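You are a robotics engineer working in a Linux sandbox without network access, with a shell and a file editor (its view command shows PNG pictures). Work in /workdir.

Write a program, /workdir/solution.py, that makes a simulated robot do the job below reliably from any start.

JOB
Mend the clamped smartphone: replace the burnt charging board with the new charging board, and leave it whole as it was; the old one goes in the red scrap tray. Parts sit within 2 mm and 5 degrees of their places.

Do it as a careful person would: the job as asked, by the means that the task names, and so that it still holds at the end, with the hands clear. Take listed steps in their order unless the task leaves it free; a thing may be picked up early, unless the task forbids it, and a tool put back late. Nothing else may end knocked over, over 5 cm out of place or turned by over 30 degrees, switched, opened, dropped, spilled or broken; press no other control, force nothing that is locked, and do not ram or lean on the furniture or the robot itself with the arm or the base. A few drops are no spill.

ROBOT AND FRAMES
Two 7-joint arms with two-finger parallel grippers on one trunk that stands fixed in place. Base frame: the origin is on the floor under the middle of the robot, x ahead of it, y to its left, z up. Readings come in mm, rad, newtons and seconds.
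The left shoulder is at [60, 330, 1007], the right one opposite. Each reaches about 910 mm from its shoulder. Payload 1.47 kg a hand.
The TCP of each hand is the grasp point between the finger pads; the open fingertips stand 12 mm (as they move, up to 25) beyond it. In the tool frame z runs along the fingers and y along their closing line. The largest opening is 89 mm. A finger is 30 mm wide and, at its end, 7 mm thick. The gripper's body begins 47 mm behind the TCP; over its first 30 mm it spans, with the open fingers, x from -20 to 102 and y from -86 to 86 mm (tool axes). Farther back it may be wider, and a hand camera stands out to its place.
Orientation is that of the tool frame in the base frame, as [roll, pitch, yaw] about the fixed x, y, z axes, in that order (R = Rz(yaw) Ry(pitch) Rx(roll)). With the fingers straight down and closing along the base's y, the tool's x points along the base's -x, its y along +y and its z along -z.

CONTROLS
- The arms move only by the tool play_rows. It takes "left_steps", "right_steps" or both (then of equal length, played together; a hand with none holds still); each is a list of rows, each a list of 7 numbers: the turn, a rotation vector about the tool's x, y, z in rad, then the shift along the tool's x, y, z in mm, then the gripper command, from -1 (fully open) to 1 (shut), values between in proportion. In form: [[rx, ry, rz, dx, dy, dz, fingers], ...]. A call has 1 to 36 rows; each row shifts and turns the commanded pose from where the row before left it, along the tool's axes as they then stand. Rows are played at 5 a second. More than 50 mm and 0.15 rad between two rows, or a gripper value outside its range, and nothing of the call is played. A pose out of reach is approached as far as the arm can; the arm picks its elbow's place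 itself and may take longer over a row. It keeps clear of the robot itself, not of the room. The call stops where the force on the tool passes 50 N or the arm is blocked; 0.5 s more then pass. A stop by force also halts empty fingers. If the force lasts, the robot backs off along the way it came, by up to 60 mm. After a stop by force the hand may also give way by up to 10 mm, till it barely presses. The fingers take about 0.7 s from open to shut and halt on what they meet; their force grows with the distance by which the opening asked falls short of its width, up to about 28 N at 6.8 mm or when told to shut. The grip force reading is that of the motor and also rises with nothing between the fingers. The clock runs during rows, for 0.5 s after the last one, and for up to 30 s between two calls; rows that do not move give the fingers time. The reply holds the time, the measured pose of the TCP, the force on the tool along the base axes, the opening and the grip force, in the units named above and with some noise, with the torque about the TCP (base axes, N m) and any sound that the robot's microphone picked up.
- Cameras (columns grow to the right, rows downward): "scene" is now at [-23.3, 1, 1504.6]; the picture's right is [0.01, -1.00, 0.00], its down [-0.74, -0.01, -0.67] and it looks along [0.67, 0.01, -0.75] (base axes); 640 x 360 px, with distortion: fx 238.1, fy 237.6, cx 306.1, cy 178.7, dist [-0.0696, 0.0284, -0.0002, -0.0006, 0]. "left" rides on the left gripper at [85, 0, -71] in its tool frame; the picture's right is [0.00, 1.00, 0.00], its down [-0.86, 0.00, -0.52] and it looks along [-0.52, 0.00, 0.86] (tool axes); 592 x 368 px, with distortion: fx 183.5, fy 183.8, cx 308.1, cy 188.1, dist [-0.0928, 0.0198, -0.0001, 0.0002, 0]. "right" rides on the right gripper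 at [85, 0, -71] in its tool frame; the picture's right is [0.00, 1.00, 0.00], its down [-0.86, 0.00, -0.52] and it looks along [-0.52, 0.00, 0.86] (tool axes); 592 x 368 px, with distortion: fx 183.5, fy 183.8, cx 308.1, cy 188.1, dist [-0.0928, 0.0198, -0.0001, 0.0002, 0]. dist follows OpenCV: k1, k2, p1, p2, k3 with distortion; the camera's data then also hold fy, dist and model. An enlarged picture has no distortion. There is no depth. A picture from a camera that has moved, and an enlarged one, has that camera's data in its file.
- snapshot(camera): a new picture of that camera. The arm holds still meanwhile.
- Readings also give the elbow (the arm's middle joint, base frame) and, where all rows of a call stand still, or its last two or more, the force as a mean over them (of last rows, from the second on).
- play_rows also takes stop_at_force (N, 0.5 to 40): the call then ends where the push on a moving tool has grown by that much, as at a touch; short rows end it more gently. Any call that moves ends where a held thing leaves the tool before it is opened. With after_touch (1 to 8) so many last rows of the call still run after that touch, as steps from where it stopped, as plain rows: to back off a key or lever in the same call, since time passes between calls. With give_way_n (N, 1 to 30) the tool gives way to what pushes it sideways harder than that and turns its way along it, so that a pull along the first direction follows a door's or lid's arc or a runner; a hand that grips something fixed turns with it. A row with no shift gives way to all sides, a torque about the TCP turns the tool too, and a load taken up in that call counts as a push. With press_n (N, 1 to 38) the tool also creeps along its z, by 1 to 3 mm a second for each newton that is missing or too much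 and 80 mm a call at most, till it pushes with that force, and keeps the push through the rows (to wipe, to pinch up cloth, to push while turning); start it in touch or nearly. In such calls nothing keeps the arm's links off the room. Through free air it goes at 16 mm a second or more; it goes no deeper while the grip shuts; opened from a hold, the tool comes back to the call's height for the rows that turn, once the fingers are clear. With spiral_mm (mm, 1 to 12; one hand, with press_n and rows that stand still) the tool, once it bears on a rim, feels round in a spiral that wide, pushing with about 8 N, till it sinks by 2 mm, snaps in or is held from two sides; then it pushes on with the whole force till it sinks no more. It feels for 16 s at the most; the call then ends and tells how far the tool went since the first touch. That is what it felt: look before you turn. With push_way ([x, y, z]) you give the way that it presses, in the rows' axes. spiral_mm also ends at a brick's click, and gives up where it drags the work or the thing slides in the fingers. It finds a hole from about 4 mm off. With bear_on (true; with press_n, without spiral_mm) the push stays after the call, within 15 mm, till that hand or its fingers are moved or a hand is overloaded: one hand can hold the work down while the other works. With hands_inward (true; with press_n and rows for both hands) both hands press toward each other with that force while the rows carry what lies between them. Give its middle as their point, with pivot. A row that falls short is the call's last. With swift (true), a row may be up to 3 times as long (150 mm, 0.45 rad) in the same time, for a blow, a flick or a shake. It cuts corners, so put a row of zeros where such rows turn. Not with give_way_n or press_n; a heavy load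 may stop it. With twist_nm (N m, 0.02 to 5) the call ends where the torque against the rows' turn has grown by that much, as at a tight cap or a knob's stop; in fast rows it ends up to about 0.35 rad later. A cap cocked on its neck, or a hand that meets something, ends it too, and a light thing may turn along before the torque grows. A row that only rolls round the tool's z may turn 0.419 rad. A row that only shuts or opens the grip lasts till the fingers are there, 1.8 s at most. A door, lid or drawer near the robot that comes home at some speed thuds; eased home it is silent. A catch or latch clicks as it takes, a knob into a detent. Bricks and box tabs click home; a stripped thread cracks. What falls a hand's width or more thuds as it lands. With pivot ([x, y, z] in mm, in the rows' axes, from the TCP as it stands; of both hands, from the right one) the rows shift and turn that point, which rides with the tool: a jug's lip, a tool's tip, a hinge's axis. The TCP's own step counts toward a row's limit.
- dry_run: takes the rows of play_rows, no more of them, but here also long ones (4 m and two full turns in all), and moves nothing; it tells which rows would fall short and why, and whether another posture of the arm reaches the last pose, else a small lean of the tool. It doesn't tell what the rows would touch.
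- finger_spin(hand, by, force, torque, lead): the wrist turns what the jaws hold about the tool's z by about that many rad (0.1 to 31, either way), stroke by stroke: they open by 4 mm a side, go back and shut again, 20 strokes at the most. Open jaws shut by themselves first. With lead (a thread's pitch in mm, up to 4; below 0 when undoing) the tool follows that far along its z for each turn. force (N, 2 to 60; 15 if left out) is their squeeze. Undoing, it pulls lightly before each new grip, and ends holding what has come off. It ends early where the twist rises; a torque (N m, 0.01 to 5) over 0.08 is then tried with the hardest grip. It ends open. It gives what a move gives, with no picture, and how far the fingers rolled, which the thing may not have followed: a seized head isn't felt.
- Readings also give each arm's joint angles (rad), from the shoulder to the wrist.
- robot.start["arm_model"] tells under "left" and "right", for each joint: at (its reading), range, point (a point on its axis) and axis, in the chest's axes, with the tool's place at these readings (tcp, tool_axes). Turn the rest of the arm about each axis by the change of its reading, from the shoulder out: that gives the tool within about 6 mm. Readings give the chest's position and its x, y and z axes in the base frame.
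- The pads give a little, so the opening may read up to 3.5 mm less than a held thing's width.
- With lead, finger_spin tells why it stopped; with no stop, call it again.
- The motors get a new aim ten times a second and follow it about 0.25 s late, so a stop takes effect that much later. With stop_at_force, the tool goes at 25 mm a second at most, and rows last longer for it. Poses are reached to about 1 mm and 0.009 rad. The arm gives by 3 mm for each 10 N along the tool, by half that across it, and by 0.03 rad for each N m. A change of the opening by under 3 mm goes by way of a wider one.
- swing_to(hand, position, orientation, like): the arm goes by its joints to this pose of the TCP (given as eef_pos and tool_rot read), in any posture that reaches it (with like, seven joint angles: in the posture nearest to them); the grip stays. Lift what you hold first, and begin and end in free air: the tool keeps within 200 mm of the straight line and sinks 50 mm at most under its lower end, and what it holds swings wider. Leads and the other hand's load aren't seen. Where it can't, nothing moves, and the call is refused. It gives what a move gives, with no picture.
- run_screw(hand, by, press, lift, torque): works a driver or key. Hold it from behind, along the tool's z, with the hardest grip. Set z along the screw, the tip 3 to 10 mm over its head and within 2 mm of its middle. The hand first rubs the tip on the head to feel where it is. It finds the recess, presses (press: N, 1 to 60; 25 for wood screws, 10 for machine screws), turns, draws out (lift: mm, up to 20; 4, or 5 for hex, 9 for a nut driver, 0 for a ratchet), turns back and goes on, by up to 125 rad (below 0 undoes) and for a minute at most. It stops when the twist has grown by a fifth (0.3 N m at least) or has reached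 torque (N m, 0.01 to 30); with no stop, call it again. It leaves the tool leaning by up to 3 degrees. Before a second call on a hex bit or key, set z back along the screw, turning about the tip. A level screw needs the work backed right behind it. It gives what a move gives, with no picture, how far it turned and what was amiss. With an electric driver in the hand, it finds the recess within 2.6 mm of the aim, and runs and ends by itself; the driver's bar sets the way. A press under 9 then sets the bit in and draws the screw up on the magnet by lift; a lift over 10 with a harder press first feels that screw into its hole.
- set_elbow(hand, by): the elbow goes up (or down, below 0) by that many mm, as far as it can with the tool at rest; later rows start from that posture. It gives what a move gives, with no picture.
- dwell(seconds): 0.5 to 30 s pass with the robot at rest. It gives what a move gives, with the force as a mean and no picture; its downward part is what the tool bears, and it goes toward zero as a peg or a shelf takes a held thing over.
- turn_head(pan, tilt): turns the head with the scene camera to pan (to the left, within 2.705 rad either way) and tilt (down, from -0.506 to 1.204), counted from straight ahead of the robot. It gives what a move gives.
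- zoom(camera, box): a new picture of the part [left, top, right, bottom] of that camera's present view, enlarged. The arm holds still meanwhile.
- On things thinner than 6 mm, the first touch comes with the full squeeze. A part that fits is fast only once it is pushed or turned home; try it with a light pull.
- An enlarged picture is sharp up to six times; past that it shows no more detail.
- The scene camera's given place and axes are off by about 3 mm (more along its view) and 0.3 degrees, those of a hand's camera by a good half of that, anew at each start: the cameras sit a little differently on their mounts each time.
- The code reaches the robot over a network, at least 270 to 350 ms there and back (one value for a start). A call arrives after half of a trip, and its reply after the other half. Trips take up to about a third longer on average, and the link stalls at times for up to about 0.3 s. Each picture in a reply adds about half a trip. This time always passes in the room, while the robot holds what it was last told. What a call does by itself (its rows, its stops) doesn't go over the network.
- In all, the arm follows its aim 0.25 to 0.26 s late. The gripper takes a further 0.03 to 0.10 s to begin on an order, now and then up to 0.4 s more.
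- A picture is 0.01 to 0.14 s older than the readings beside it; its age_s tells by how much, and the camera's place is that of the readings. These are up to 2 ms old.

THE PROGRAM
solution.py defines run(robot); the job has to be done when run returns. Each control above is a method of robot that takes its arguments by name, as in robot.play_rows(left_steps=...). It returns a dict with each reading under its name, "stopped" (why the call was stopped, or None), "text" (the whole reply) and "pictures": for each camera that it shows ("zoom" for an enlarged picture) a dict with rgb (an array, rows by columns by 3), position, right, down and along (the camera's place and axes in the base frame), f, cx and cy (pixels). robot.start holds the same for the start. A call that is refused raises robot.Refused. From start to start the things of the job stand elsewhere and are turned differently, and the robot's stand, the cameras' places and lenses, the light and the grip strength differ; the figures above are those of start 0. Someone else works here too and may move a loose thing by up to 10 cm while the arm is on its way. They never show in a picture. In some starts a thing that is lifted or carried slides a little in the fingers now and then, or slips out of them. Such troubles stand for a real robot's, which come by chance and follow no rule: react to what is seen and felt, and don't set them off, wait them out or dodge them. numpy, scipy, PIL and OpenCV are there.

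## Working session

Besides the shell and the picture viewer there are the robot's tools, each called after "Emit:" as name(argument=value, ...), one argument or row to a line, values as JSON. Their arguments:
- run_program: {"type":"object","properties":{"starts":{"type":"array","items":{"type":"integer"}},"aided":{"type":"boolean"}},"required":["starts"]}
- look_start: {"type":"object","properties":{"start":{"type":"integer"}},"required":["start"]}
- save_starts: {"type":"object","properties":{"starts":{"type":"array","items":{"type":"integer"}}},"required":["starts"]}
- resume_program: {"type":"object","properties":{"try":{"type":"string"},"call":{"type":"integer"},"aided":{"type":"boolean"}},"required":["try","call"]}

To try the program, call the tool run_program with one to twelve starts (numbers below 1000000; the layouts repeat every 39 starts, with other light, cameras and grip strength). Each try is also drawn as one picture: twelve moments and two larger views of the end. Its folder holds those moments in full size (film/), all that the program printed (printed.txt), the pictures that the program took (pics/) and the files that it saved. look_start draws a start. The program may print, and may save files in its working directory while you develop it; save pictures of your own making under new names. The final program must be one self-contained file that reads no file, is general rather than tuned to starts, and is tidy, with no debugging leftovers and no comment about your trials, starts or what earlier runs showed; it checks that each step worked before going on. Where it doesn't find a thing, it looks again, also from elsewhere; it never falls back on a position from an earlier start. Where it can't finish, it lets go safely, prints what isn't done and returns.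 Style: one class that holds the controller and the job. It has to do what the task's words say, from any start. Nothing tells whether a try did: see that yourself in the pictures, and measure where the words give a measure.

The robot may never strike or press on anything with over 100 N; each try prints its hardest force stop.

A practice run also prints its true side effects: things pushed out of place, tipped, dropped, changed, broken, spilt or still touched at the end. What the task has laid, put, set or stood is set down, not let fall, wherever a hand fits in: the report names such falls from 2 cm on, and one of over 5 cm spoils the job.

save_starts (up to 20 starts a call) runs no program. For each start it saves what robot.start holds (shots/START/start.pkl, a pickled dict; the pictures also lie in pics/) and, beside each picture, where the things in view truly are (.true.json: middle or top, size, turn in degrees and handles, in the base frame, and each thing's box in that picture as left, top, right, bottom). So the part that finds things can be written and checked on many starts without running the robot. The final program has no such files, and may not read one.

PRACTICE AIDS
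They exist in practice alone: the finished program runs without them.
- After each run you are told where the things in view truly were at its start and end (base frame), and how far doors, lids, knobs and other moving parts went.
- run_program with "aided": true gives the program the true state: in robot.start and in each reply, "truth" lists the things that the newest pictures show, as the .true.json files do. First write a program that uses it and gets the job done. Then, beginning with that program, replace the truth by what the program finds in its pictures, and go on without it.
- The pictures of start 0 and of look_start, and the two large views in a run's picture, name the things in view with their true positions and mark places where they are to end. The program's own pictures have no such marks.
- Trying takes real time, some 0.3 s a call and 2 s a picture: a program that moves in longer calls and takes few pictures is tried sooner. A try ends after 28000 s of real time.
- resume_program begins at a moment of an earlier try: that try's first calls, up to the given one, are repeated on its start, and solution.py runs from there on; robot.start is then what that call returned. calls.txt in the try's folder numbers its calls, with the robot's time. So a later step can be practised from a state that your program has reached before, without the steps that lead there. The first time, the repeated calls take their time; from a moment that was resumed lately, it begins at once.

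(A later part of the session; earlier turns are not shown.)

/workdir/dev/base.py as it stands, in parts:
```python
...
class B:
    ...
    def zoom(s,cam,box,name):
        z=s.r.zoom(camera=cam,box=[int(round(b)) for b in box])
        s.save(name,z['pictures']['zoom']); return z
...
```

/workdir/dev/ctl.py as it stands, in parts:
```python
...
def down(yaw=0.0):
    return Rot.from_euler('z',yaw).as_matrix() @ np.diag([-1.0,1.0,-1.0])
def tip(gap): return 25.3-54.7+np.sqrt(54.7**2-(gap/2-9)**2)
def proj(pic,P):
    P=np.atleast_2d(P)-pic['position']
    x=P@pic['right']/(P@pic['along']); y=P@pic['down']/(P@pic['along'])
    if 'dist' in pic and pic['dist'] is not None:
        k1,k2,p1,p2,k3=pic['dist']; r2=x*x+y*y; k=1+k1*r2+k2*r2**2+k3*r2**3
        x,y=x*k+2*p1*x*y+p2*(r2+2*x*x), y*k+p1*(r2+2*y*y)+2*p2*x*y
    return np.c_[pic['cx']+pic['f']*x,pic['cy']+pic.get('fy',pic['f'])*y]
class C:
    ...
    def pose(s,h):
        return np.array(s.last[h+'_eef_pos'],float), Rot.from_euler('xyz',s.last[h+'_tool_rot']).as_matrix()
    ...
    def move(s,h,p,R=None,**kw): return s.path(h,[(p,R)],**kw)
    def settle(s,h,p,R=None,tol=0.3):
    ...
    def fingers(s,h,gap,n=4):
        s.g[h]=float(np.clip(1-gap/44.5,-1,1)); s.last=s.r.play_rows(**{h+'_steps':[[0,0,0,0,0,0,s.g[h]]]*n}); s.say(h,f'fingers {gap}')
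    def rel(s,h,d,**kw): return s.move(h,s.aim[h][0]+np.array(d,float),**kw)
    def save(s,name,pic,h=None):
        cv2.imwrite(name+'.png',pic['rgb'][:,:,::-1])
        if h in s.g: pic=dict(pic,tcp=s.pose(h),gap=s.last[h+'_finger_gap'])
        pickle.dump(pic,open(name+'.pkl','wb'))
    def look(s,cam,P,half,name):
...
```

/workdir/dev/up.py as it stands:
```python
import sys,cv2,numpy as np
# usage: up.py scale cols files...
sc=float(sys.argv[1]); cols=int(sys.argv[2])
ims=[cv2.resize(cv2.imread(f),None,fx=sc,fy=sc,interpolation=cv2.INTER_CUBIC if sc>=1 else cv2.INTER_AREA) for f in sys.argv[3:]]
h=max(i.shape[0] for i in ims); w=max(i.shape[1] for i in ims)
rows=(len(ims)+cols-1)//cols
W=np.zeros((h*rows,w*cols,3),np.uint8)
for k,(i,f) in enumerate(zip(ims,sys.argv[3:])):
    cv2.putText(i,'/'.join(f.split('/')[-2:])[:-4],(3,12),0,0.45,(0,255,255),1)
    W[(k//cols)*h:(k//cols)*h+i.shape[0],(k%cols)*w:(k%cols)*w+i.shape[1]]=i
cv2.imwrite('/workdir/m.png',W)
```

```bash
cd /workdir; grep -v "^\[(" runs/007_start0/printed.txt | sed 's/  */ /g' | cut -c1-330 | head -30; tail -5 runs/006_start0/calls.txt; head -95 runs/007_start0/calls.txt | tail -8
```

```text
136.6 fingers 13 -> [618.9, -61.4, 799.9] [-3.14, -0.002, -3.141] F [0.0, 1.0, 1.3] T [-0.03, 0.01, -0.01] gap 13.3 0.1 []
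138.4 to [561. 60.6 810. ] -> [560.3, 60.7, 809.5] [-3.14, -0.002, -3.141] F [0.4, -0.4, 0.3] T [-0.01, -0.04, 0.01] gap 13.3 0.0 []
141.1 settle [561. 60.6 774.45] [0.8, 0.1] -> [561.1, 60.6, 774.6] [-3.14, -0.002, -3.141] F [0.7, 0.6, 0.5] T [0.01, -0.01, -0.03] gap 13.3 0.0 []
143.6 to [561. 60.12 767.54] -> [561.5, 61.0, 767.1] [-3.14, -0.002, -3.141] F [0.0, -0.5, 0.4] T [-0.01, -0.02, -0.02] gap 13.3 0.1 []
145.7 fingers 0 -> [561.5, 61.1, 767.3] [-3.14, -0.002, -3.141] F [-0.1, 0.2, -0.2] T [-0.03, 0.01, -0.03] gap 7.9 27.8 []
147.7 to [561. 60.6 805. ] -> [561.2, 61.1, 804.7] [-3.14, -0.002, -3.141] F [0.2, 0.1, 0.3] T [-0.01, -0.01, 0.02] gap 7.9 28.2 []
151.1 to [618. -32.3 805. ] -> [618.7, -31.4, 805.2] [-3.14, -0.002, -3.141] F [0.3, -0.5, -0.3] T [-0.02, 0.05, 0.01] gap 7.9 27.8 []
155.2 settle [618. -32.3 792.45] [1.35, 0.64, 0.14] -> [618.1, -32.2, 791.8] [-3.14, -0.002, -3.141] F [0.2, -0.6, -0.4] T [0.0, 0.04, -0.02] gap 7.9 28.2 []
157.5 to [617.22 -33.2 791.02] -> [618.1, -32.3, 790.9] [-3.14, -0.002, -3.141] F [0.2, 0.3, 0.2] T [-0.01, 0.06, 0.03] gap 7.9 28.1 []
159.1 to [617.22 -33.2 790.02] -> [618.0, -32.0, 789.8] [-3.14, -0.002, -3.141] F [-0.2, -1.4, -0.4] T [-0.01, 0.0, -0.02] gap 7.9 28.1 []
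160.8 to [617.22 -33.2 789.02] -> [618.1, -32.2, 788.7] [-3.14, -0.002, -3.141] F [-0.4, -0.2, 0.0] T [0.0, 0.0, -0.01] gap 7.9 28.1 []
162.4 to [617.22 -33.2 788.02] -> [618.0, -32.3, 787.8] [-3.14, -0.002, -3.141] F [1.1, 0.0, 1.2] T [-0.03, -0.02, -0.01] gap 7.9 27.6 []
164.1 to [617.22 -33.2 787.02] -> [618.1, -32.2, 787.4] [-3.14, -0.002, -3.141] F [0.5, -0.2, 1.1] T [-0.03, 0.02, -0.02] gap 7.9 27.3 []
165.7 to [617.22 -33.2 786.02] -> [617.7, -32.3, 787.4] [-3.14, 0.0, -3.141] F [1.7, -0.2, 1.6] T [-0.01, -0.05, 0.03] gap 7.9 28.4 []
167.4 to [617.22 -33.2 785.02] -> [617.8, -32.3, 787.4] [-3.14, -0.002, -3.141] F [-0.3, -0.3, 5.4] T [-0.02, 0.03, -0.04] gap 7.9 28.2 []
170.2 fingers 13 -> [617.8, -32.2, 787.4] [-3.14, 0.0, -3.141] F [0.2, 0.0, 0.3] T [-0.01, -0.03, -0.02] gap 13.3 0.2 []
171.9 to [618. -32.3 810. ] -> [619.0, -31.8, 809.5] [-3.14, -0.002, -3.141] F [-0.2, 0.6, -0.4] T [0.02, -0.03, -0.01] gap 13.3 0.1 []
174.3 fingers 22 -> [619.0, -31.7, 809.5] [-3.14, -0.002, -3.141] F [-0.6, 0.8, 0.0] T [-0.02, -0.01, -0.01] gap 22.3 0.1 []
175.7 to [569.9 -30. 810. ] -> [570.5, -30.1, 809.2] [-3.14, 0.0, -3.141] F [0.2, -0.4, 0.2] T [-0.01, 0.04, -0.03] gap 22.3 0.1 []
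179.9 settle [569.9 -30. 774.56] [0.54, 1.22, 0.14] -> [569.8, -29.9, 775.1] [-3.14, -0.002, -3.141] F [0.0, 0.0, -0.4] T [-0.02, 0.01, 0.0] gap 22.3 0.0 []
182.4 to [569. -30.3 767.82] -> [570.0, -30.1, 767.4] [-3.14, -0.002, -3.141] F [-0.1, -0.2, 0.5] T [-0.01, 0.0, 0.0] gap 22.3 0.0 []
184.6 fingers 0 -> [570.4, -30.4, 768.6] [-3.14, 0.0, -3.141] F [-0.3, -0.6, 3.0] T [-0.01, 0.0, -0.04] gap 0.1 22.4 []
185.9 to [569.9 -30. 805. ] -> [569.3, -28.9, 775.1] [-3.141, 0.002, -3.141] F [-0.2, 0.4, 1.1] T [0.0, 0.0, -0.02] gap 0.1 22.0 ['stopped in row 3 (right hand): the held thing left the tool; the commanded pose is now the measured one']
188.4 to [642.6 -51.3 775.1] -> [591.8, -36.5, 772.9] [-3.136, -0.051, -3.126] F [-0.3, -0.4, 0.2] T [-0.01, 0.0, -0.03] gap 0.1 22.2 ['stops so far: 1, the hardest at 70 N', 'stopped in row 4 (right hand): the force on the tool passed its limit at 70 N (the readings are from after the stop); the commanded pose is now the measur
199.6 settle [642.6 -51.3 793.56] [52.08, 51.38, 49.96, 49.22, 48.24, 47.48, 46.41, 45.73] -> [599.0, -37.5, 779.2] [-3.108, -0.454, -3.079] F [-38.6, -5.7, 13.8] T [-0.21, 0.65, -0.12] gap 0.1 21.5 ['stops so far: 8, the hardest at 72 N']
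201.8 to [599. -37.5 778.2] -> [599.0, -37.5, 779.2] [-3.108, -0.452, -3.079] F [-38.8, -5.9, 14.9] T [-0.21, 0.65, -0.15] gap 0.1 22.2 ['stops so far: 8, the hardest at 72 N']
204.0 to [599. -37.5 779.2] -> [599.0, -37.5, 779.2] [-3.108, -0.454, -3.079] F [-38.9, -5.6, 14.8] T [-0.19, 0.68, -0.16] gap 0.1 22.2 ['stops so far: 8, the hardest at 72 N']
205.6 to [599. -37.5 780.2] -> [599.0, -37.6, 779.2] [-3.11, -0.454, -3.079] F [-39.1, -5.6, 13.9] T [-0.15, 0.68, -0.15] gap 0.1 22.3 ['stops so far: 8, the hardest at 72 N']
207.3 to [599. -37.5 781.2] -> [599.1, -37.6, 779.3] [-3.11, -0.456, -3.079] F [-38.5, -5.4, 11.8] T [-0.14, 0.68, -0.14] gap 0.1 22.5 ['stops so far: 8, the hardest at 72 N']
208.9 to [599. -37.5 782.2] -> [599.1, -37.6, 779.3] [-3.112, -0.455, -3.077] F [-35.7, -3.4, 10.1] T [-0.13, 0.68, -0.14] gap 0.1 22.3 ['stops so far: 8, the hardest at 72 N']
86 133.8 s play_rows
87 136.0 s play_rows
88 136.4 s zoom
89 138.0 s play_rows
90 138.4 s zoom
88 133.1 s zoom
89 134.9 s play_rows
90 136.6 s play_rows
91 138.4 s play_rows
92 139.7 s play_rows
93 141.1 s play_rows
94 143.6 s play_rows
95 145.7 s play_rows
```

View /workdir/runs/007_start0/film.png

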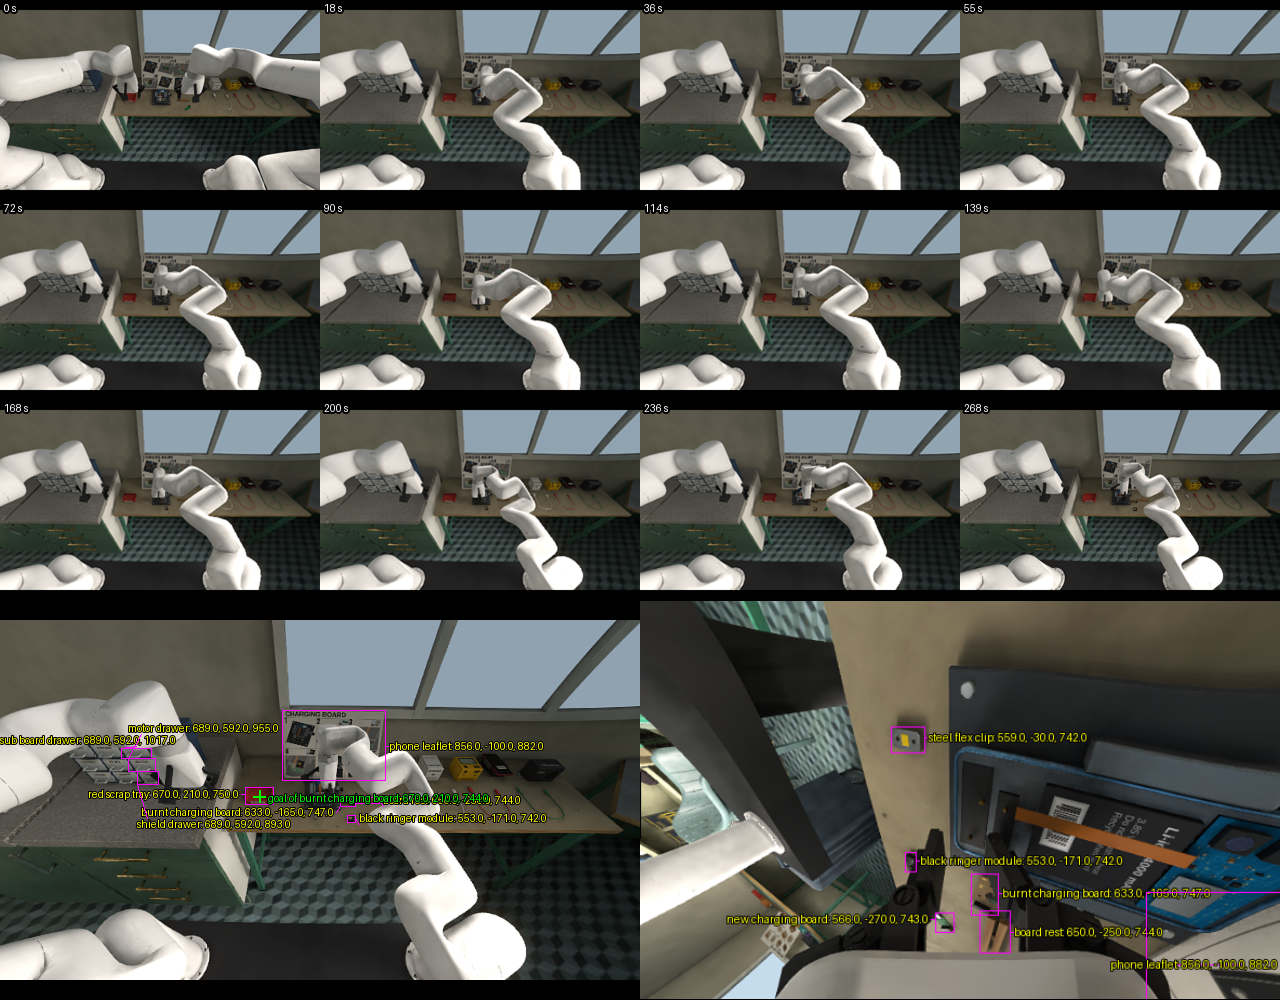

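```bash
cd /workdir; cat dev/ctl.py > solution.py; cat >> solution.py <<'EOF'
def run(robot):
    c=C(robot); h='right'
    c.move('left',[450,300,1050],down())
    c.fingers('left',0); c.fingers(h,14)
    R=np.array([[0,0,-1],[-1,0,0],[0,1,0]],float).T   # x down, z +y
    R[:,1]=np.cross(R[:,2],R[:,0])
    c.move(h,[430,-150,960],down(-np.pi/2))
    R1=Rot.from_euler('x',np.pi/2).as_matrix()@down(-np.pi/2)
    print(R1)
    c.move(h,[430,-100,930],R1)
    c.move(h,[430,0,930],R1)
    c.move('left',[515,120,1000],down())
    c.move('left',[515,60,960],down())
    c.look('left',[430,20,930],60,'fa')
    c.look('left',[430,20,945],45,'fa2')
    c.fingers(h,50)
    c.move('left',[515,80,990],down())
    c.move(h,[430,0,930],Rot.from_euler('y',-0.8).as_matrix()@R1)
    c.look('left',[430,15,930],60,'fb')
    c.move(h,[430,0,930],Rot.from_euler('y',-1.57).as_matrix()@R1)
    c.look('left',[430,15,950],45,'fc')
EOF
```

```text
(no output)
```

Emit:
run_program(
  starts=[0],
  aided=true,
)

```text
start 0: the program ran to its end; ended at 30 s after 16 calls; force stops 0; side effects: none; picture: runs/008_start0/film.png
truly, at the start (base frame, mm): new charging board middle [566.0, -270.0, 743.0], turned 131.0 degrees; steel flex clip middle [632.0, -51.0, 764.0], turned -90.0 degrees; black ringer module middle [629.0, -79.0, 764.0], turned -90.0 degrees; burnt charging board middle [620.0, -60.0, 763.0], turned -90.0 degrees; scrap top [670.0, 210.0, 744.0], turned -90.0 degrees; red scrap tray middle [670.0, 210.0, 750.0], turned -90.0 degrees; board rest middle [650.0, -250.0, 744.0], turned -90.0 degrees; battery drawer middle [689.0, 492.0, 1017.0], slid to -0.0 (shut 0.0, open 115.0); sim tray drawer middle [689.0, 492.0, 955.0], slid to 0.0 (shut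 0.0, open 115.0)
truly, at the end (base frame, mm): new charging board middle [566.0, -270.0, 743.0], turned 131.0 degrees; black ringer module middle [629.0, -79.0, 764.0], turned -90.0 degrees; burnt charging board middle [620.0, -60.0, 763.0], turned -90.0 degrees; scrap top [670.0, 210.0, 744.0], turned -90.0 degrees; red scrap tray middle [670.0, 210.0, 750.0], turned -90.0 degrees; board rest middle [650.0, -250.0, 744.0], turned -90.0 degrees; phone leaflet middle [856.0, -100.0, 882.0], turned -92.0 degrees; battery drawer middle [689.0, 492.0, 1017.0], slid to -0.0 (shut 0.0, open 115.0); sim tray drawer middle [689.0, 492.0, 955.0], slid to 0.0 (shut 0.0, open 115.0)
truly, parts that move: battery drawer slides from 0 (shut) to 115 (open) mm: -0 at the start, -0 to -0 on the way, -0 at the end; sim tray drawer slides from 0 (shut) to 115 (open) mm: 0 at the start, 0 to 0 on the way, 0 at the end; lens drawer slides from 0 (shut) to 115 (open) mm: 0 at the start, 0 to 0 on the way, 0 at the end; motor drawer slides from 0 (shut) to 115 (open) mm: -0 at the start, -0 to -0 on the way, -0 at the end; shield drawer slides from 0 (shut) to 115 (open) mm: -0 at the start, -0 to -0 on the way, -0 at the end
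01, 0.01] gap 89.1 0.1 []
4.2 fingers 0 -> [450.3, 299.9, 1049.5] [-3.141, 0.0, 3.141] F [0.2, -0.4, 0.0] T [0.02, 0.06, -0.03] gap 0.1 23.0 []
6.6 fingers 14 -> [423.2, -187.2, 1024.9] [-3.141, 0.0, -3.141] F [0.0, 0.4, 0.0] T [0.01, 0.0, -0.03] gap 13.7 0.0 []
10.5 to [ 430. -150.  960.] -> [430.3, -149.7, 960.6] [3.141, 0.003, 1.572] F [-0.5, -0.4, -0.3] T [0.01, -0.03, 0.0] gap 13.7 0.0 []
[[-0.  1.  0.]
 [ 0.  0.  1.]
 [ 1.  0. -0.]]
14.3 to [ 430. -100.  930.] -> [430.2, -99.9, 930.9] [-0.459, -1.566, -1.11] F [0.1, -0.2, -0.6] T [0.0, -0.02, -0.02] gap 13.7 0.0 []
16.0 to [430.   0. 930.] -> [430.0, -0.3, 930.5] [-0.578, -1.567, -0.991] F [0.1, 1.2, -0.8] T [0.03, -0.01, 0.0] gap 13.7 0.1 []
18.1 to [ 515.  120. 1000.] -> [517.1, 119.5, 1000.4] [-3.141, 0.0, 3.141] F [-0.4, -0.6, 0.2] T [0.01, -0.02, 0.01] gap 0.1 22.3 []
19.5 to [515.  60. 960.] -> [515.7, 60.4, 959.2] [-3.141, 0.0, 3.141] F [-0.9, 0.6, 0.4] T [0.0, -0.01, 0.02] gap 0.1 22.7 []
[('new charg', [566.0, -270.0, 743.0], 131.0, 0, [740.0, 746.0]), ('steel fle', [632.0, -51.0, 764.0], -90.0, 0, [761.0, 766.0]), ('black rin', [629.0, -79.0, 764.0], -90.0, 0, [761.0, 766.0]), ('burnt cha', [620.0, -60.0, 763.0], -90.0, 0, [760.0, 766.0])]
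[('new charg', [566.0, -270.0, 743.0], 131.0, 0, [740.0, 746.0]), ('steel fle', [632.0, -51.0, 764.0], -90.0, 0, [761.0, 766.0]), ('black rin', [629.0, -79.0, 764.0], -90.0, 0, [761.0, 766.0]), ('burnt cha', [620.0, -60.0, 763.0], -90.0, 0, [760.0, 766.0])]
22.7 fingers 50 -> [429.5, -0.1, 930.9] [-0.628, -1.567, -0.943] F [0.0, 0.8, 0.4] T [0.01, -0.04, 0.01] gap 49.4 0.0 []
23.9 to [515.  80. 990.] -> [516.1, 80.9, 989.7] [-3.141, 0.0, 3.141] F [0.1, 0.8, 0.4] T [-0.01, 0.01, 0.02] gap 0.1 22.6 []
26.4 to [430.   0. 930.] -> [429.7, 0.4, 930.3] [1.569, -0.769, -3.136] F [0.5, 0.4, 0.1] T [-0.02, 0.0, -0.03] gap 49.4 0.0 []
[('new charg', [566.0, -270.0, 743.0], 131.0, 0, [740.0, 746.0]), ('steel fle', [632.0, -51.0, 764.0], -90.0, 0, [761.0, 766.0]), ('black rin', [629.0, -79.0, 764.0], -90.0, 0, [761.0, 766.0]), ('burnt cha', [620.0, -60.0, 763.0], -90.0, 0, [760.0, 766.0])]
29.4 to [430.   0. 930.] -> [430.5, 0.3, 930.5] [1.569, -0.002, -3.14] F [1.5, 0.7, 0.4] T [0.03, -0.02, 0.0] gap 49.4 0.1 []
[('new charg', [566.0, -270.0, 743.0], 131.0, 0, [740.0, 746.0]), ('steel fle', [632.0, -51.0, 764.0], -90.0, 0, [761.0, 766.0]), ('black rin', [629.0, -79.0, 764.0], -90.0, 0, [761.0, 766.0]), ('burnt cha', [620.0, -60.0, 763.0], -90.0, 0, [760.0, 766.0])]
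```

```bash
cd /workdir; python3 dev/up.py 1.3 2 runs/008_start0/{fa,fa2,fb,fc}.png
```

```text
(no output)
```

View /workdir/m.png

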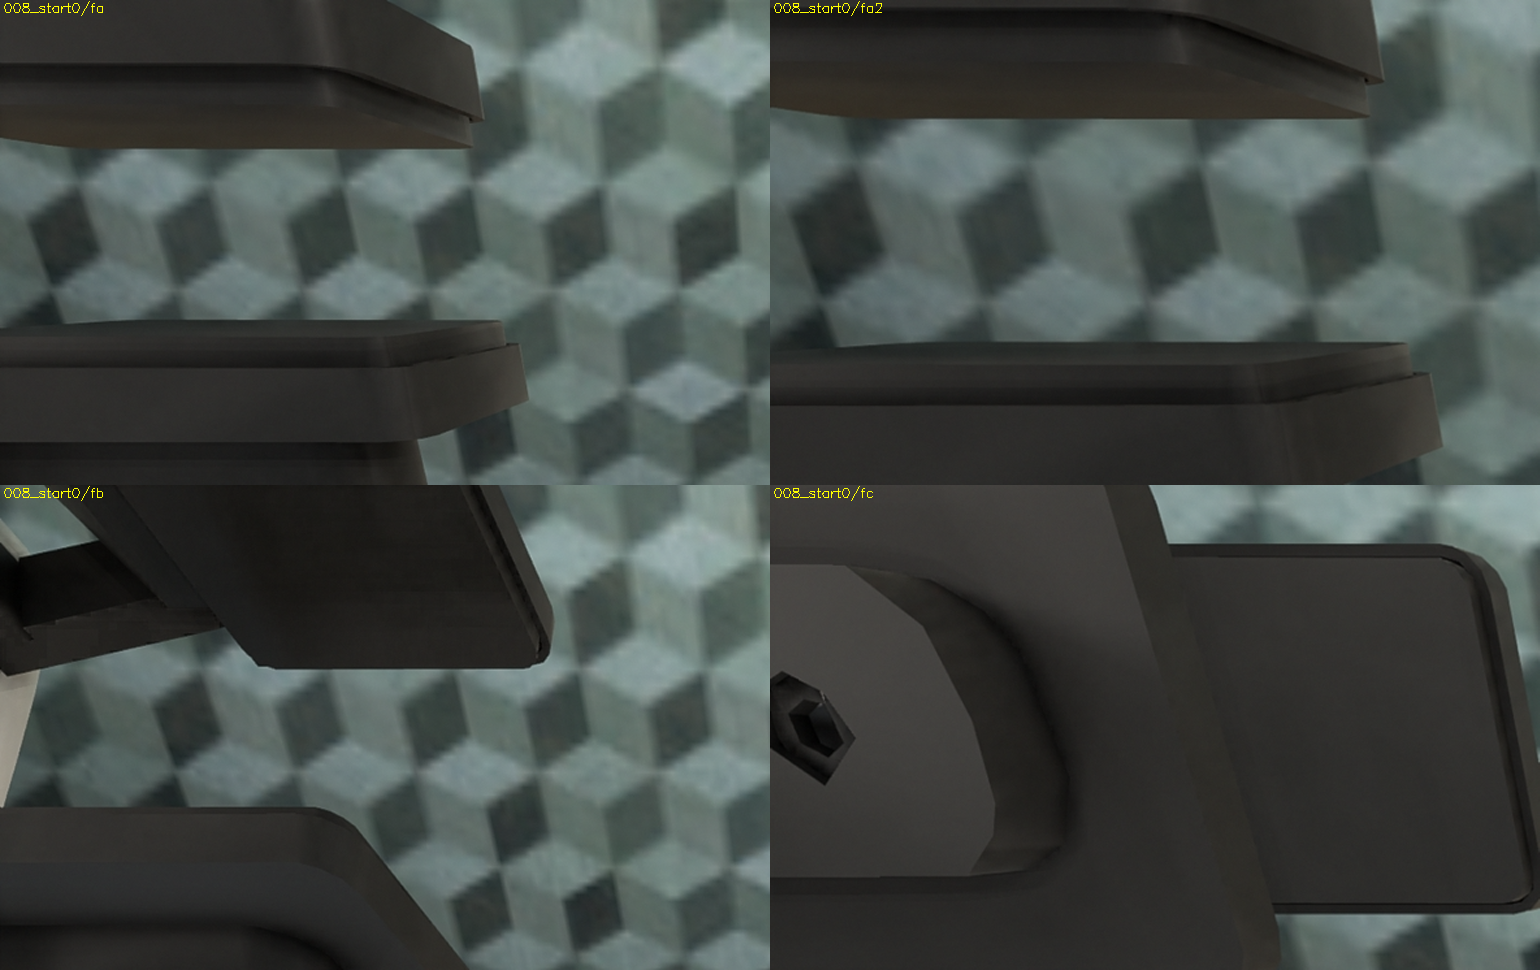

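```bash
cd /workdir; cat dev/ctl.py > solution.py; cat >> solution.py <<'EOF'
def run(robot):
    c=C(robot); h='right'
    c.g[h]=1-15/44.5
    c.aim[h]=(c.aim[h][0],down())
    def take(name,xy,z,R,opening,w,sq):
        c.fingers(h,opening)
        p=np.array([*xy,z])-R[:,2]*tip(w)
        c.move(h,[*p[:2],810],R)
        c.settle(h,p+[0,0,7],tol=0.45)
        for i in range(3): c.rel(h,[0,0,-2],say=False)
        c.move(h,c.aim[h][0]+p-c.pose(h)[0])
        c.fingers(h,max(0,w-sq),n=5)
        assert c.last[h+'_finger_gap']>w-1.5
        r=c.move(h,[*p[:2],805],step=8)
        assert not r['stopped']
        c.look(h,[*xy,778],60,name+'2')
    def put(name,xy,z,R,opening,w,press):
        p=np.array([*xy,z])-R[:,2]*tip(w)
        r=c.move(h,[*p[:2],c.aim[h][0][2]],R,step=20)
        assert not r['stopped']
        c.settle(h,p+[0,0,5],tol=0.45)
        c.look(h,[*xy,z],60,name+'3')
        for i in range(11):
            r=c.rel(h,[0,0,-1],rest=3)
            if r[h+'_ft_force'][2]>press: break
        c.look(h,[*xy,z],60,name+'4')
        if press>5:
            for i in range(4): c.rel(h,[0,0,1],rest=3)
        c.fingers(h,opening)
        c.move(h,[*p[:2],810],step=10)
        c.look(h,[*xy,z],60,name+'5')
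    take('old',[561,60.6],742.2,down(),13,7.5,9)
    put('old',[618,-32.3],762.2,down(),13,7.5,4)
    Rt=Rot.from_euler('y',-0.075).as_matrix()@down()
    take('clip',[569.9,-30.0],741.6,Rt,22,14,5)
    put('clip',[642.6,-51.3],762.6,Rt,19,14,10)
    take('ring',[560.4,-99.7],740.7,down(-np.pi/2),40,32,7)
    put('ring',[628.9,-81.1],761.7,down(-np.pi/2),36,32,10)
EOF
```

```text
(no output)
```

Emit:
resume_program(
  try="runs/006_start0",
  call=89,
  aided=true,
)

```text
start 0: the program crashed; ended at 244 s after 73 calls; force stops 0; side effects: none; picture: runs/009_start0/film.png
truly, at the start (base frame, mm): new charging board middle [566.0, -270.0, 743.0], turned 131.0 degrees; steel flex clip middle [632.0, -51.0, 764.0], turned -90.0 degrees; black ringer module middle [629.0, -79.0, 764.0], turned -90.0 degrees; burnt charging board middle [620.0, -60.0, 763.0], turned -90.0 degrees; scrap top [670.0, 210.0, 744.0], turned -90.0 degrees; red scrap tray middle [670.0, 210.0, 750.0], turned -90.0 degrees; board rest middle [650.0, -250.0, 744.0], turned -90.0 degrees; battery drawer middle [689.0, 492.0, 1017.0], slid to -0.0 (shut 0.0, open 115.0); sim tray drawer middle [689.0, 492.0, 955.0], slid to 0.0 (shut 0.0, open 115.0)
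truly, at the end (base frame, mm): new charging board middle [566.0, -270.0, 743.0], turned 131.0 degrees; steel flex clip middle [632.0, -51.0, 764.0], turned -90.0 degrees; black ringer module middle [553.0, -171.0, 742.0], turned -91.0 degrees; burnt charging board middle [619.0, -61.0, 763.0], turned -89.0 degrees; scrap top [670.0, 210.0, 744.0], turned -90.0 degrees; board rest middle [650.0, -250.0, 744.0], turned -90.0 degrees; phone leaflet middle [856.0, -100.0, 882.0], turned -92.0 degrees; red scrap tray middle [670.0, 210.0, 750.0], turned -90.0 degrees; sim tray drawer middle [689.0, 492.0, 955.0], slid to 0.0 (shut 0.0, open 115.0); sub board drawer middle [689.0, 592.0, 1017.0], slid to 0.0 (shut 0.0, open 115.0); motor drawer middle [689.0, 592.0, 955.0], slid to -0.0 (shut 0.0, open 115.0); shield drawer middle [689.0, 592.0, 893.0], slid to -0.0 (shut 0.0, open 115.0)
truly, parts that move: battery drawer slides from 0 (shut) to 115 (open) mm: -0 at the start, -0 to -0 on the way, -0 at the end; sim tray drawer slides from 0 (shut) to 115 (open) mm: 0 at the start, 0 to 0 on the way, 0 at the end; sub board drawer slides from 0 (shut) to 115 (open) mm: 0 at the start, 0 to 0 on the way, 0 at the end; motor drawer slides from 0 (shut) to 115 (open) mm: -0 at the start, -0 to -0 on the way, -0 at the end; shield drawer slides from 0 (shut) to 115 (open) mm: -0 at the start, -0 to -0 on the way, -0 at the end
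, -270.0, 743.0], 131.0, 0, [740.0, 746.0]), ('steel fle', [632.0, -51.0, 764.0], -90.0, 0, [761.0, 766.0]), ('black rin', [561.0, -99.0, 742.0], -90.0, 0, [740.0, 745.0]), ('burnt cha', [620.0, -59.0, 763.0], -90.0, 0, [760.0, 766.0])]
216.4 to [640.9 -51.  787. ] -> [640.9, -51.1, 787.4] [3.14, 0.077, -3.14] F [-0.3, 1.2, 7.8] T [0.02, 0.08, 0.02] gap 14.1 17.1 []
218.0 to [640.9 -51.  788. ] -> [641.0, -51.1, 787.3] [3.14, 0.077, -3.14] F [0.1, 0.2, 5.5] T [0.03, 0.05, -0.02] gap 14.1 17.2 []
219.7 to [640.9 -51.  789. ] -> [641.0, -51.1, 787.2] [3.141, 0.077, -3.14] F [0.7, 1.2, 3.4] T [0.01, 0.01, -0.02] gap 14.1 16.9 []
221.3 to [640.9 -51.  790. ] -> [641.1, -51.1, 787.2] [-3.141, 0.075, -3.14] F [-1.4, 0.4, 3.6] T [0.0, 0.0, 0.0] gap 14.1 17.3 []
223.4 fingers 19 -> [641.3, -51.7, 787.3] [3.14, 0.075, -3.14] F [0.2, 0.9, 2.5] T [0.03, 0.07, -0.03] gap 18.7 0.2 []
225.1 to [640.71 -51.3  810.  ] -> [640.7, -51.5, 806.3] [-3.141, 0.075, -3.14] F [-0.6, -0.2, 0.2] T [0.02, -0.02, 0.0] gap 18.7 0.0 []
[('new charg', [566.0, -270.0, 743.0], 131.0, 0, [740.0, 746.0]), ('steel fle', [632.0, -51.0, 764.0], -90.0, 0, [761.0, 766.0]), ('black rin', [561.0, -99.0, 742.0], -90.0, 0, [740.0, 745.0]), ('burnt cha', [619.0, -61.0, 763.0], -89.0, 0, [760.0, 766.0])]
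227.4 fingers 40 -> [640.6, -51.5, 806.1] [-3.141, 0.075, -3.14] F [0.5, -0.4, 0.8] T [-0.02, 0.01, 0.02] gap 39.6 0.0 []
231.3 to [560.4 -99.7 810. ] -> [559.6, -99.9, 805.8] [-3.14, 0.0, 1.567] F [-0.1, -0.1, -0.2] T [-0.03, -0.02, 0.0] gap 39.6 0.1 []
236.9 settle [560.4  -99.7  772.55] [0.61, 0.7, 0.51, 0.42] -> [560.1, -100.0, 773.1] [-3.14, 0.0, 1.567] F [-0.4, -0.3, 0.1] T [-0.02, -0.03, 0.01] gap 39.6 0.0 []
241.9 to [560.3  -99.02 765.43] -> [560.3, -99.4, 765.8] [-3.14, 0.0, 1.567] F [-0.5, 0.4, -0.1] T [0.01, 0.04, 0.03] gap 39.6 0.1 []
244.0 fingers 25 -> [560.3, -99.4, 765.8] [-3.14, 0.002, 1.567] F [-1.0, 0.2, 0.2] T [0.01, 0.02, 0.02] gap 25.0 0.0 []
Traceback (most recent call last):
  File "solution.py", line 113, in run
    take('ring',[560.4,-99.7],740.7,down(-np.pi/2),40,32,7)
    ~~~~^^^^^^^^^^^^^^^^^^^^^^^^^^^^^^^^^^^^^^^^^^^^^^^^^^^
  File "solution.py", line 89, in take
    assert c.last[h+'_finger_gap']>w-1.5
           ^^^^^^^^^^^^^^^^^^^^^^^^^^^^^
AssertionError
```

```bash
cd /workdir; grep -v "^\[(" runs/009_start0/printed.txt | sed 's/  */ /g' | cut -c1-220 | sed -n 17,42p; grep "^\[(" runs/009_start0/printed.txt | cut -c70-; python3 dev/up.py 1.0 3 runs/009_start0/{old3,old4,old5,clip2,clip4,clip5}.png
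```

```text
171.5 fingers 13 -> [618.2, -32.0, 787.2] [-3.14, -0.002, -3.141] F [-0.2, 0.1, 0.1] T [0.0, 0.01, -0.02] gap 13.1 0.1 []
173.1 to [618. -32.3 810. ] -> [618.5, -32.1, 809.5] [-3.14, -0.002, -3.141] F [-0.8, 0.2, -0.4] T [0.01, -0.01, 0.04] gap 13.1 0.1 []
175.5 fingers 22 -> [618.6, -32.1, 809.5] [-3.14, -0.002, -3.141] F [0.1, -0.3, 0.5] T [0.02, -0.01, 0.01] gap 22.1 0.0 []
177.0 to [568.01 -30. 810. ] -> [567.7, -29.5, 809.8] [3.14, 0.07, -3.14] F [-0.3, 0.5, 0.0] T [-0.03, -0.02, 0.01] gap 22.1 0.1 []
179.7 settle [568.01 -30. 773.79] [0.8, 0.1] -> [568.0, -29.9, 774.2] [-3.14, 0.075, -3.14] F [0.1, -0.4, 0.0] T [-0.03, -0.01, -0.01] gap 22.1 0.1 []
184.7 to [567.98 -30.52 766.6 ] -> [568.3, -29.8, 766.9] [-3.14, 0.075, -3.14] F [0.4, 0.4, 0.0] T [0.02, -0.02, 0.0] gap 22.1 0.0 []
186.8 fingers 9 -> [568.3, -29.8, 767.0] [-3.14, 0.075, -3.14] F [0.0, 0.7, -0.5] T [0.06, -0.02, -0.02] gap 14.1 17.5 []
188.8 to [568.01 -30. 805. ] -> [568.5, -29.9, 805.2] [-3.14, 0.075, -3.14] F [0.4, -0.1, 0.9] T [-0.01, -0.02, -0.02] gap 14.1 17.0 []
191.2 to [640.71 -51.3 805. ] -> [641.7, -51.0, 804.7] [-3.14, 0.075, -3.14] F [-1.4, 0.7, -0.6] T [0.04, -0.02, 0.01] gap 14.1 16.7 []
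195.4 settle [640.71 -51.3 792.79] [0.79, 1.42, 0.32] -> [640.4, -51.2, 793.2] [-3.14, 0.075, -3.14] F [-0.2, -0.4, -0.3] T [-0.02, -0.02, 0.0] gap 14.1 16.7 []
197.6 to [640.36 -52.14 791.9 ] -> [640.3, -51.2, 792.5] [-3.14, 0.075, -3.14] F [-0.8, 0.3, 0.4] T [-0.01, -0.01, 0.02] gap 14.1 16.8 []
199.3 to [640.36 -52.14 790.9 ] -> [640.6, -51.2, 791.2] [-3.14, 0.075, -3.14] F [0.2, 1.0, -0.1] T [-0.01, -0.02, -0.01] gap 14.1 17.4 []
200.9 to [640.36 -52.14 789.9 ] -> [640.5, -51.2, 790.2] [-3.14, 0.075, -3.14] F [0.2, -1.3, 0.1] T [-0.03, 0.01, 0.01] gap 14.1 17.7 []
202.6 to [640.36 -52.14 788.9 ] -> [640.3, -51.1, 789.4] [-3.14, 0.075, -3.14] F [0.5, -0.3, 0.0] T [0.0, -0.01, -0.02] gap 14.1 17.6 []
204.2 to [640.36 -52.14 787.9 ] -> [640.9, -50.9, 788.2] [-3.14, 0.077, -3.14] F [1.1, 1.5, 0.0] T [0.04, -0.06, -0.02] gap 14.1 17.0 ['heard: snap']
205.9 to [640.36 -52.14 786.9 ] -> [640.9, -51.0, 788.2] [3.141, 0.075, -3.14] F [-1.6, 0.9, 3.2] T [-0.01, 0.04, -0.02] gap 14.1 17.2 []
207.5 to [640.36 -52.14 785.9 ] -> [640.9, -51.0, 788.2] [3.141, 0.077, -3.14] F [0.5, 1.5, 4.1] T [0.03, 0.02, -0.03] gap 14.1 17.4 []
209.2 to [640.36 -52.14 784.9 ] -> [640.9, -51.0, 788.1] [3.141, 0.077, -3.14] F [1.0, 1.0, 3.5] T [0.04, 0.0, -0.02] gap 14.1 16.5 []
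210.8 to [640.36 -52.14 783.9 ] -> [640.9, -51.0, 788.0] [3.141, 0.077, -3.14] F [0.4, 1.2, 5.6] T [0.0, 0.07, 0.0] gap 14.1 17.1 []
212.5 to [640.9 -51. 787. ] -> [640.9, -51.0, 787.9] [3.14, 0.077, -3.14] F [-0.2, 0.3, 7.2] T [0.0, 0.07, -0.01] gap 14.1 17.1 []
214.2 to [640.9 -51. 786. ] -> [640.9, -51.0, 787.8] [3.14, 0.077, -3.14] F [-1.4, 0.7, 9.2] T [0.05, 0.08, 0.01] gap 14.1 16.8 []
216.4 to [640.9 -51. 787. ] -> [640.9, -51.1, 787.4] [3.14, 0.077, -3.14] F [-0.3, 1.2, 7.8] T [0.02, 0.08, 0.02] gap 14.1 17.1 []
218.0 to [640.9 -51. 788. ] -> [641.0, -51.1, 787.3] [3.14, 0.077, -3.14] F [0.1, 0.2, 5.5] T [0.03, 0.05, -0.02] gap 14.1 17.2 []
219.7 to [640.9 -51. 789. ] -> [641.0, -51.1, 787.2] [3.141, 0.077, -3.14] F [0.7, 1.2, 3.4] T [0.01, 0.01, -0.02] gap 14.1 16.9 []
221.3 to [640.9 -51. 790. ] -> [641.1, -51.1, 787.2] [-3.141, 0.075, -3.14] F [-1.4, 0.4, 3.6] T [0.0, 0.0, 0.0] gap 14.1 17.3 []
223.4 fingers 19 -> [641.3, -51.7, 787.3] [3.14, 0.075, -3.14] F [0.2, 0.9, 2.5] T [0.03, 0.07, -0.03] gap 18.7 0.2 []
teel fle', [559.0, -31.0, 742.0], -90.0, 0, [740.0, 744.0]), ('black rin', [561.0, -99.0, 742.0], -90.0, 0, [740.0, 745.0]), ('burnt cha', [563.0, 33.0, 781.0], -90.0, 0, [777.0, 784.0])]
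teel fle', [559.0, -31.0, 742.0], -90.0, 0, [740.0, 744.0]), ('black rin', [561.0, -99.0, 742.0], -90.0, 0, [740.0, 745.0]), ('burnt cha', [619.0, -60.0, 768.0], -90.0, 0, [765.0, 771.0])]
teel fle', [559.0, -31.0, 742.0], -90.0, 0, [740.0, 744.0]), ('black rin', [561.0, -99.0, 742.0], -90.0, 0, [740.0, 745.0]), ('burnt cha', [620.0, -59.0, 763.0], -90.0, 0, [760.0, 766.0])]
teel fle', [559.0, -31.0, 742.0], -90.0, 0, [740.0, 744.0]), ('black rin', [561.0, -99.0, 742.0], -90.0, 0, [740.0, 745.0]), ('burnt cha', [620.0, -59.0, 763.0], -90.0, 0, [760.0, 766.0])]
teel fle', [560.0, -30.0, 780.0], -90.0, 1, [778.0, 783.0]), ('black rin', [561.0, -99.0, 742.0], -90.0, 0, [740.0, 745.0]), ('burnt cha', [620.0, -59.0, 763.0], -90.0, 0, [760.0, 766.0])]
teel fle', [632.0, -51.0, 769.0], -90.0, 1, [766.0, 771.0]), ('black rin', [561.0, -99.0, 742.0], -90.0, 0, [740.0, 745.0]), ('burnt cha', [620.0, -59.0, 763.0], -90.0, 0, [760.0, 766.0])]
teel fle', [632.0, -51.0, 764.0], -90.0, 0, [761.0, 766.0]), ('black rin', [561.0, -99.0, 742.0], -90.0, 0, [740.0, 745.0]), ('burnt cha', [620.0, -59.0, 763.0], -90.0, 0, [760.0, 766.0])]
teel fle', [632.0, -51.0, 764.0], -90.0, 0, [761.0, 766.0]), ('black rin', [561.0, -99.0, 742.0], -90.0, 0, [740.0, 745.0]), ('burnt cha', [619.0, -61.0, 763.0], -89.0, 0, [760.0, 766.0])]
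```

View /workdir/m.png

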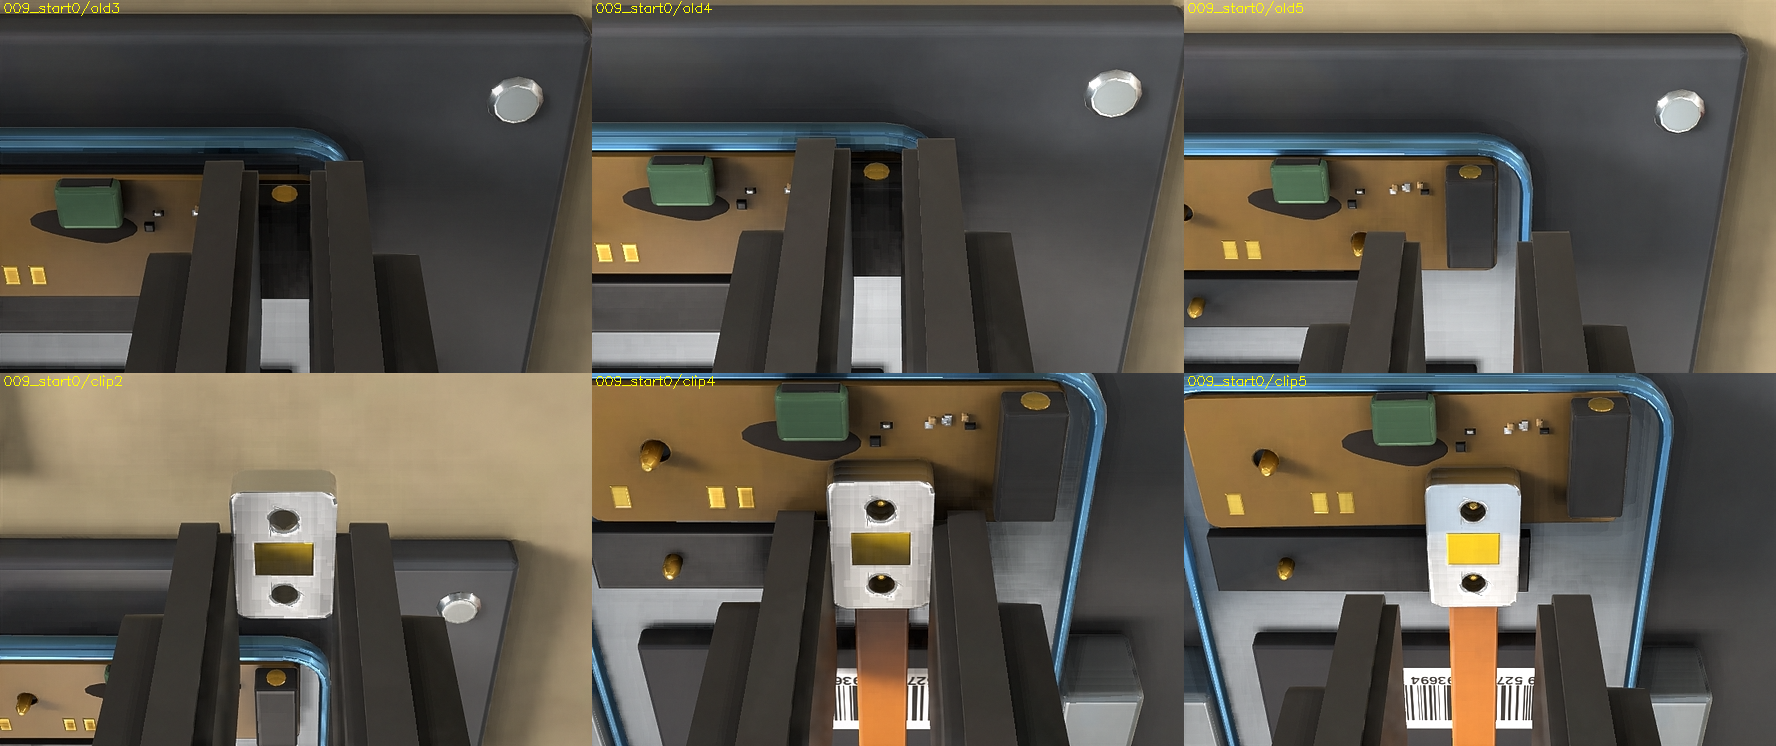

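```bash
cd /workdir; cat dev/ctl.py > solution.py; cat >> solution.py <<'EOF'
def run(robot):
    c=C(robot)
    T={t['name']:t for t in robot.start['truth']}
    ph=np.array(T['burnt charging board']['centre'])*[1,1,0]+[0,0,760]
    nb=np.array(T['new charging board']['centre'])
    c.move('left',[380,380,1050],down()); c.move('right',[380,-380,1050],down())
    sc=robot.snapshot(camera='scene')['pictures']['scene']; c.save('scene',sc)
    for i,y in enumerate((-330,-60,210)):
        u=proj(sc,np.array([650.,y,740]))[0]
        c.save(f'sz{i}',robot.zoom(camera='scene',box=[int(u[0]-53),int(u[1]-30),int(u[0]+53),int(u[1]+30)])['pictures']['zoom'])
    h='right' if ph[1]<0 else 'left'; s=-1 if h=='right' else 1
    c.fingers(h,70)
    c.move(h,[540,ph[1],980],down())
    P=ph+[10,-6,5]
    def view(name,h,P,yaw,tcp,tilt=0,half=60):
        R=Rot.from_euler('y',tilt).as_matrix()@down(yaw)
        c.move(h,P+tcp,R,rest=2); print(c.last[h+'_joint angles'],c.last[h+'_elbow']); c.look(h,P,half,name)
    view('c0',h,P,0,[-20,0,130],half=50)
    view('c1',h,P,0,[0,0,50])
    view('c2',h,P,0,[-10,0,60],tilt=-0.35)
    view('c3',h,P,s*np.pi/2,[0,0,50])
    view('c4',h,P,s*np.pi/2,[0,s*70,50],half=70)
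    c.look(h,ph+[60,0,0],130,'w0')
    view('c5',h,P,s*np.pi*0.95,[-60,0,50],half=70)
    c.move(h,P+[-40,0,100],down(s*np.pi/2))
    c.move(h,P+[-20,0,100],down(0)); c.look(h,ph+[60,0,0],110,'w1')
    g='right' if nb[1]<0 else 'left'
    if g!=h:
        c.move(h,[540,ph[1],980],down()); c.move(h,[380,s*380,1050],down()); h=g; s=-s
        c.fingers(h,70); c.move(h,[540,nb[1],980],down())
    d=min(0,690-np.linalg.norm(nb[:2]-[60,s*330]))
    view('n0',h,nb,0,[d-15,0,110],half=55)
    view('n1',h,nb,s*np.pi/2,[d-15,s*70,80],half=80)
    view('n2',h,nb,s*np.pi/2,[d-15,0,80],half=60)
    pickle.dump(T,open('truth.pkl','wb'))
EOF
```

```text
(no output)
```

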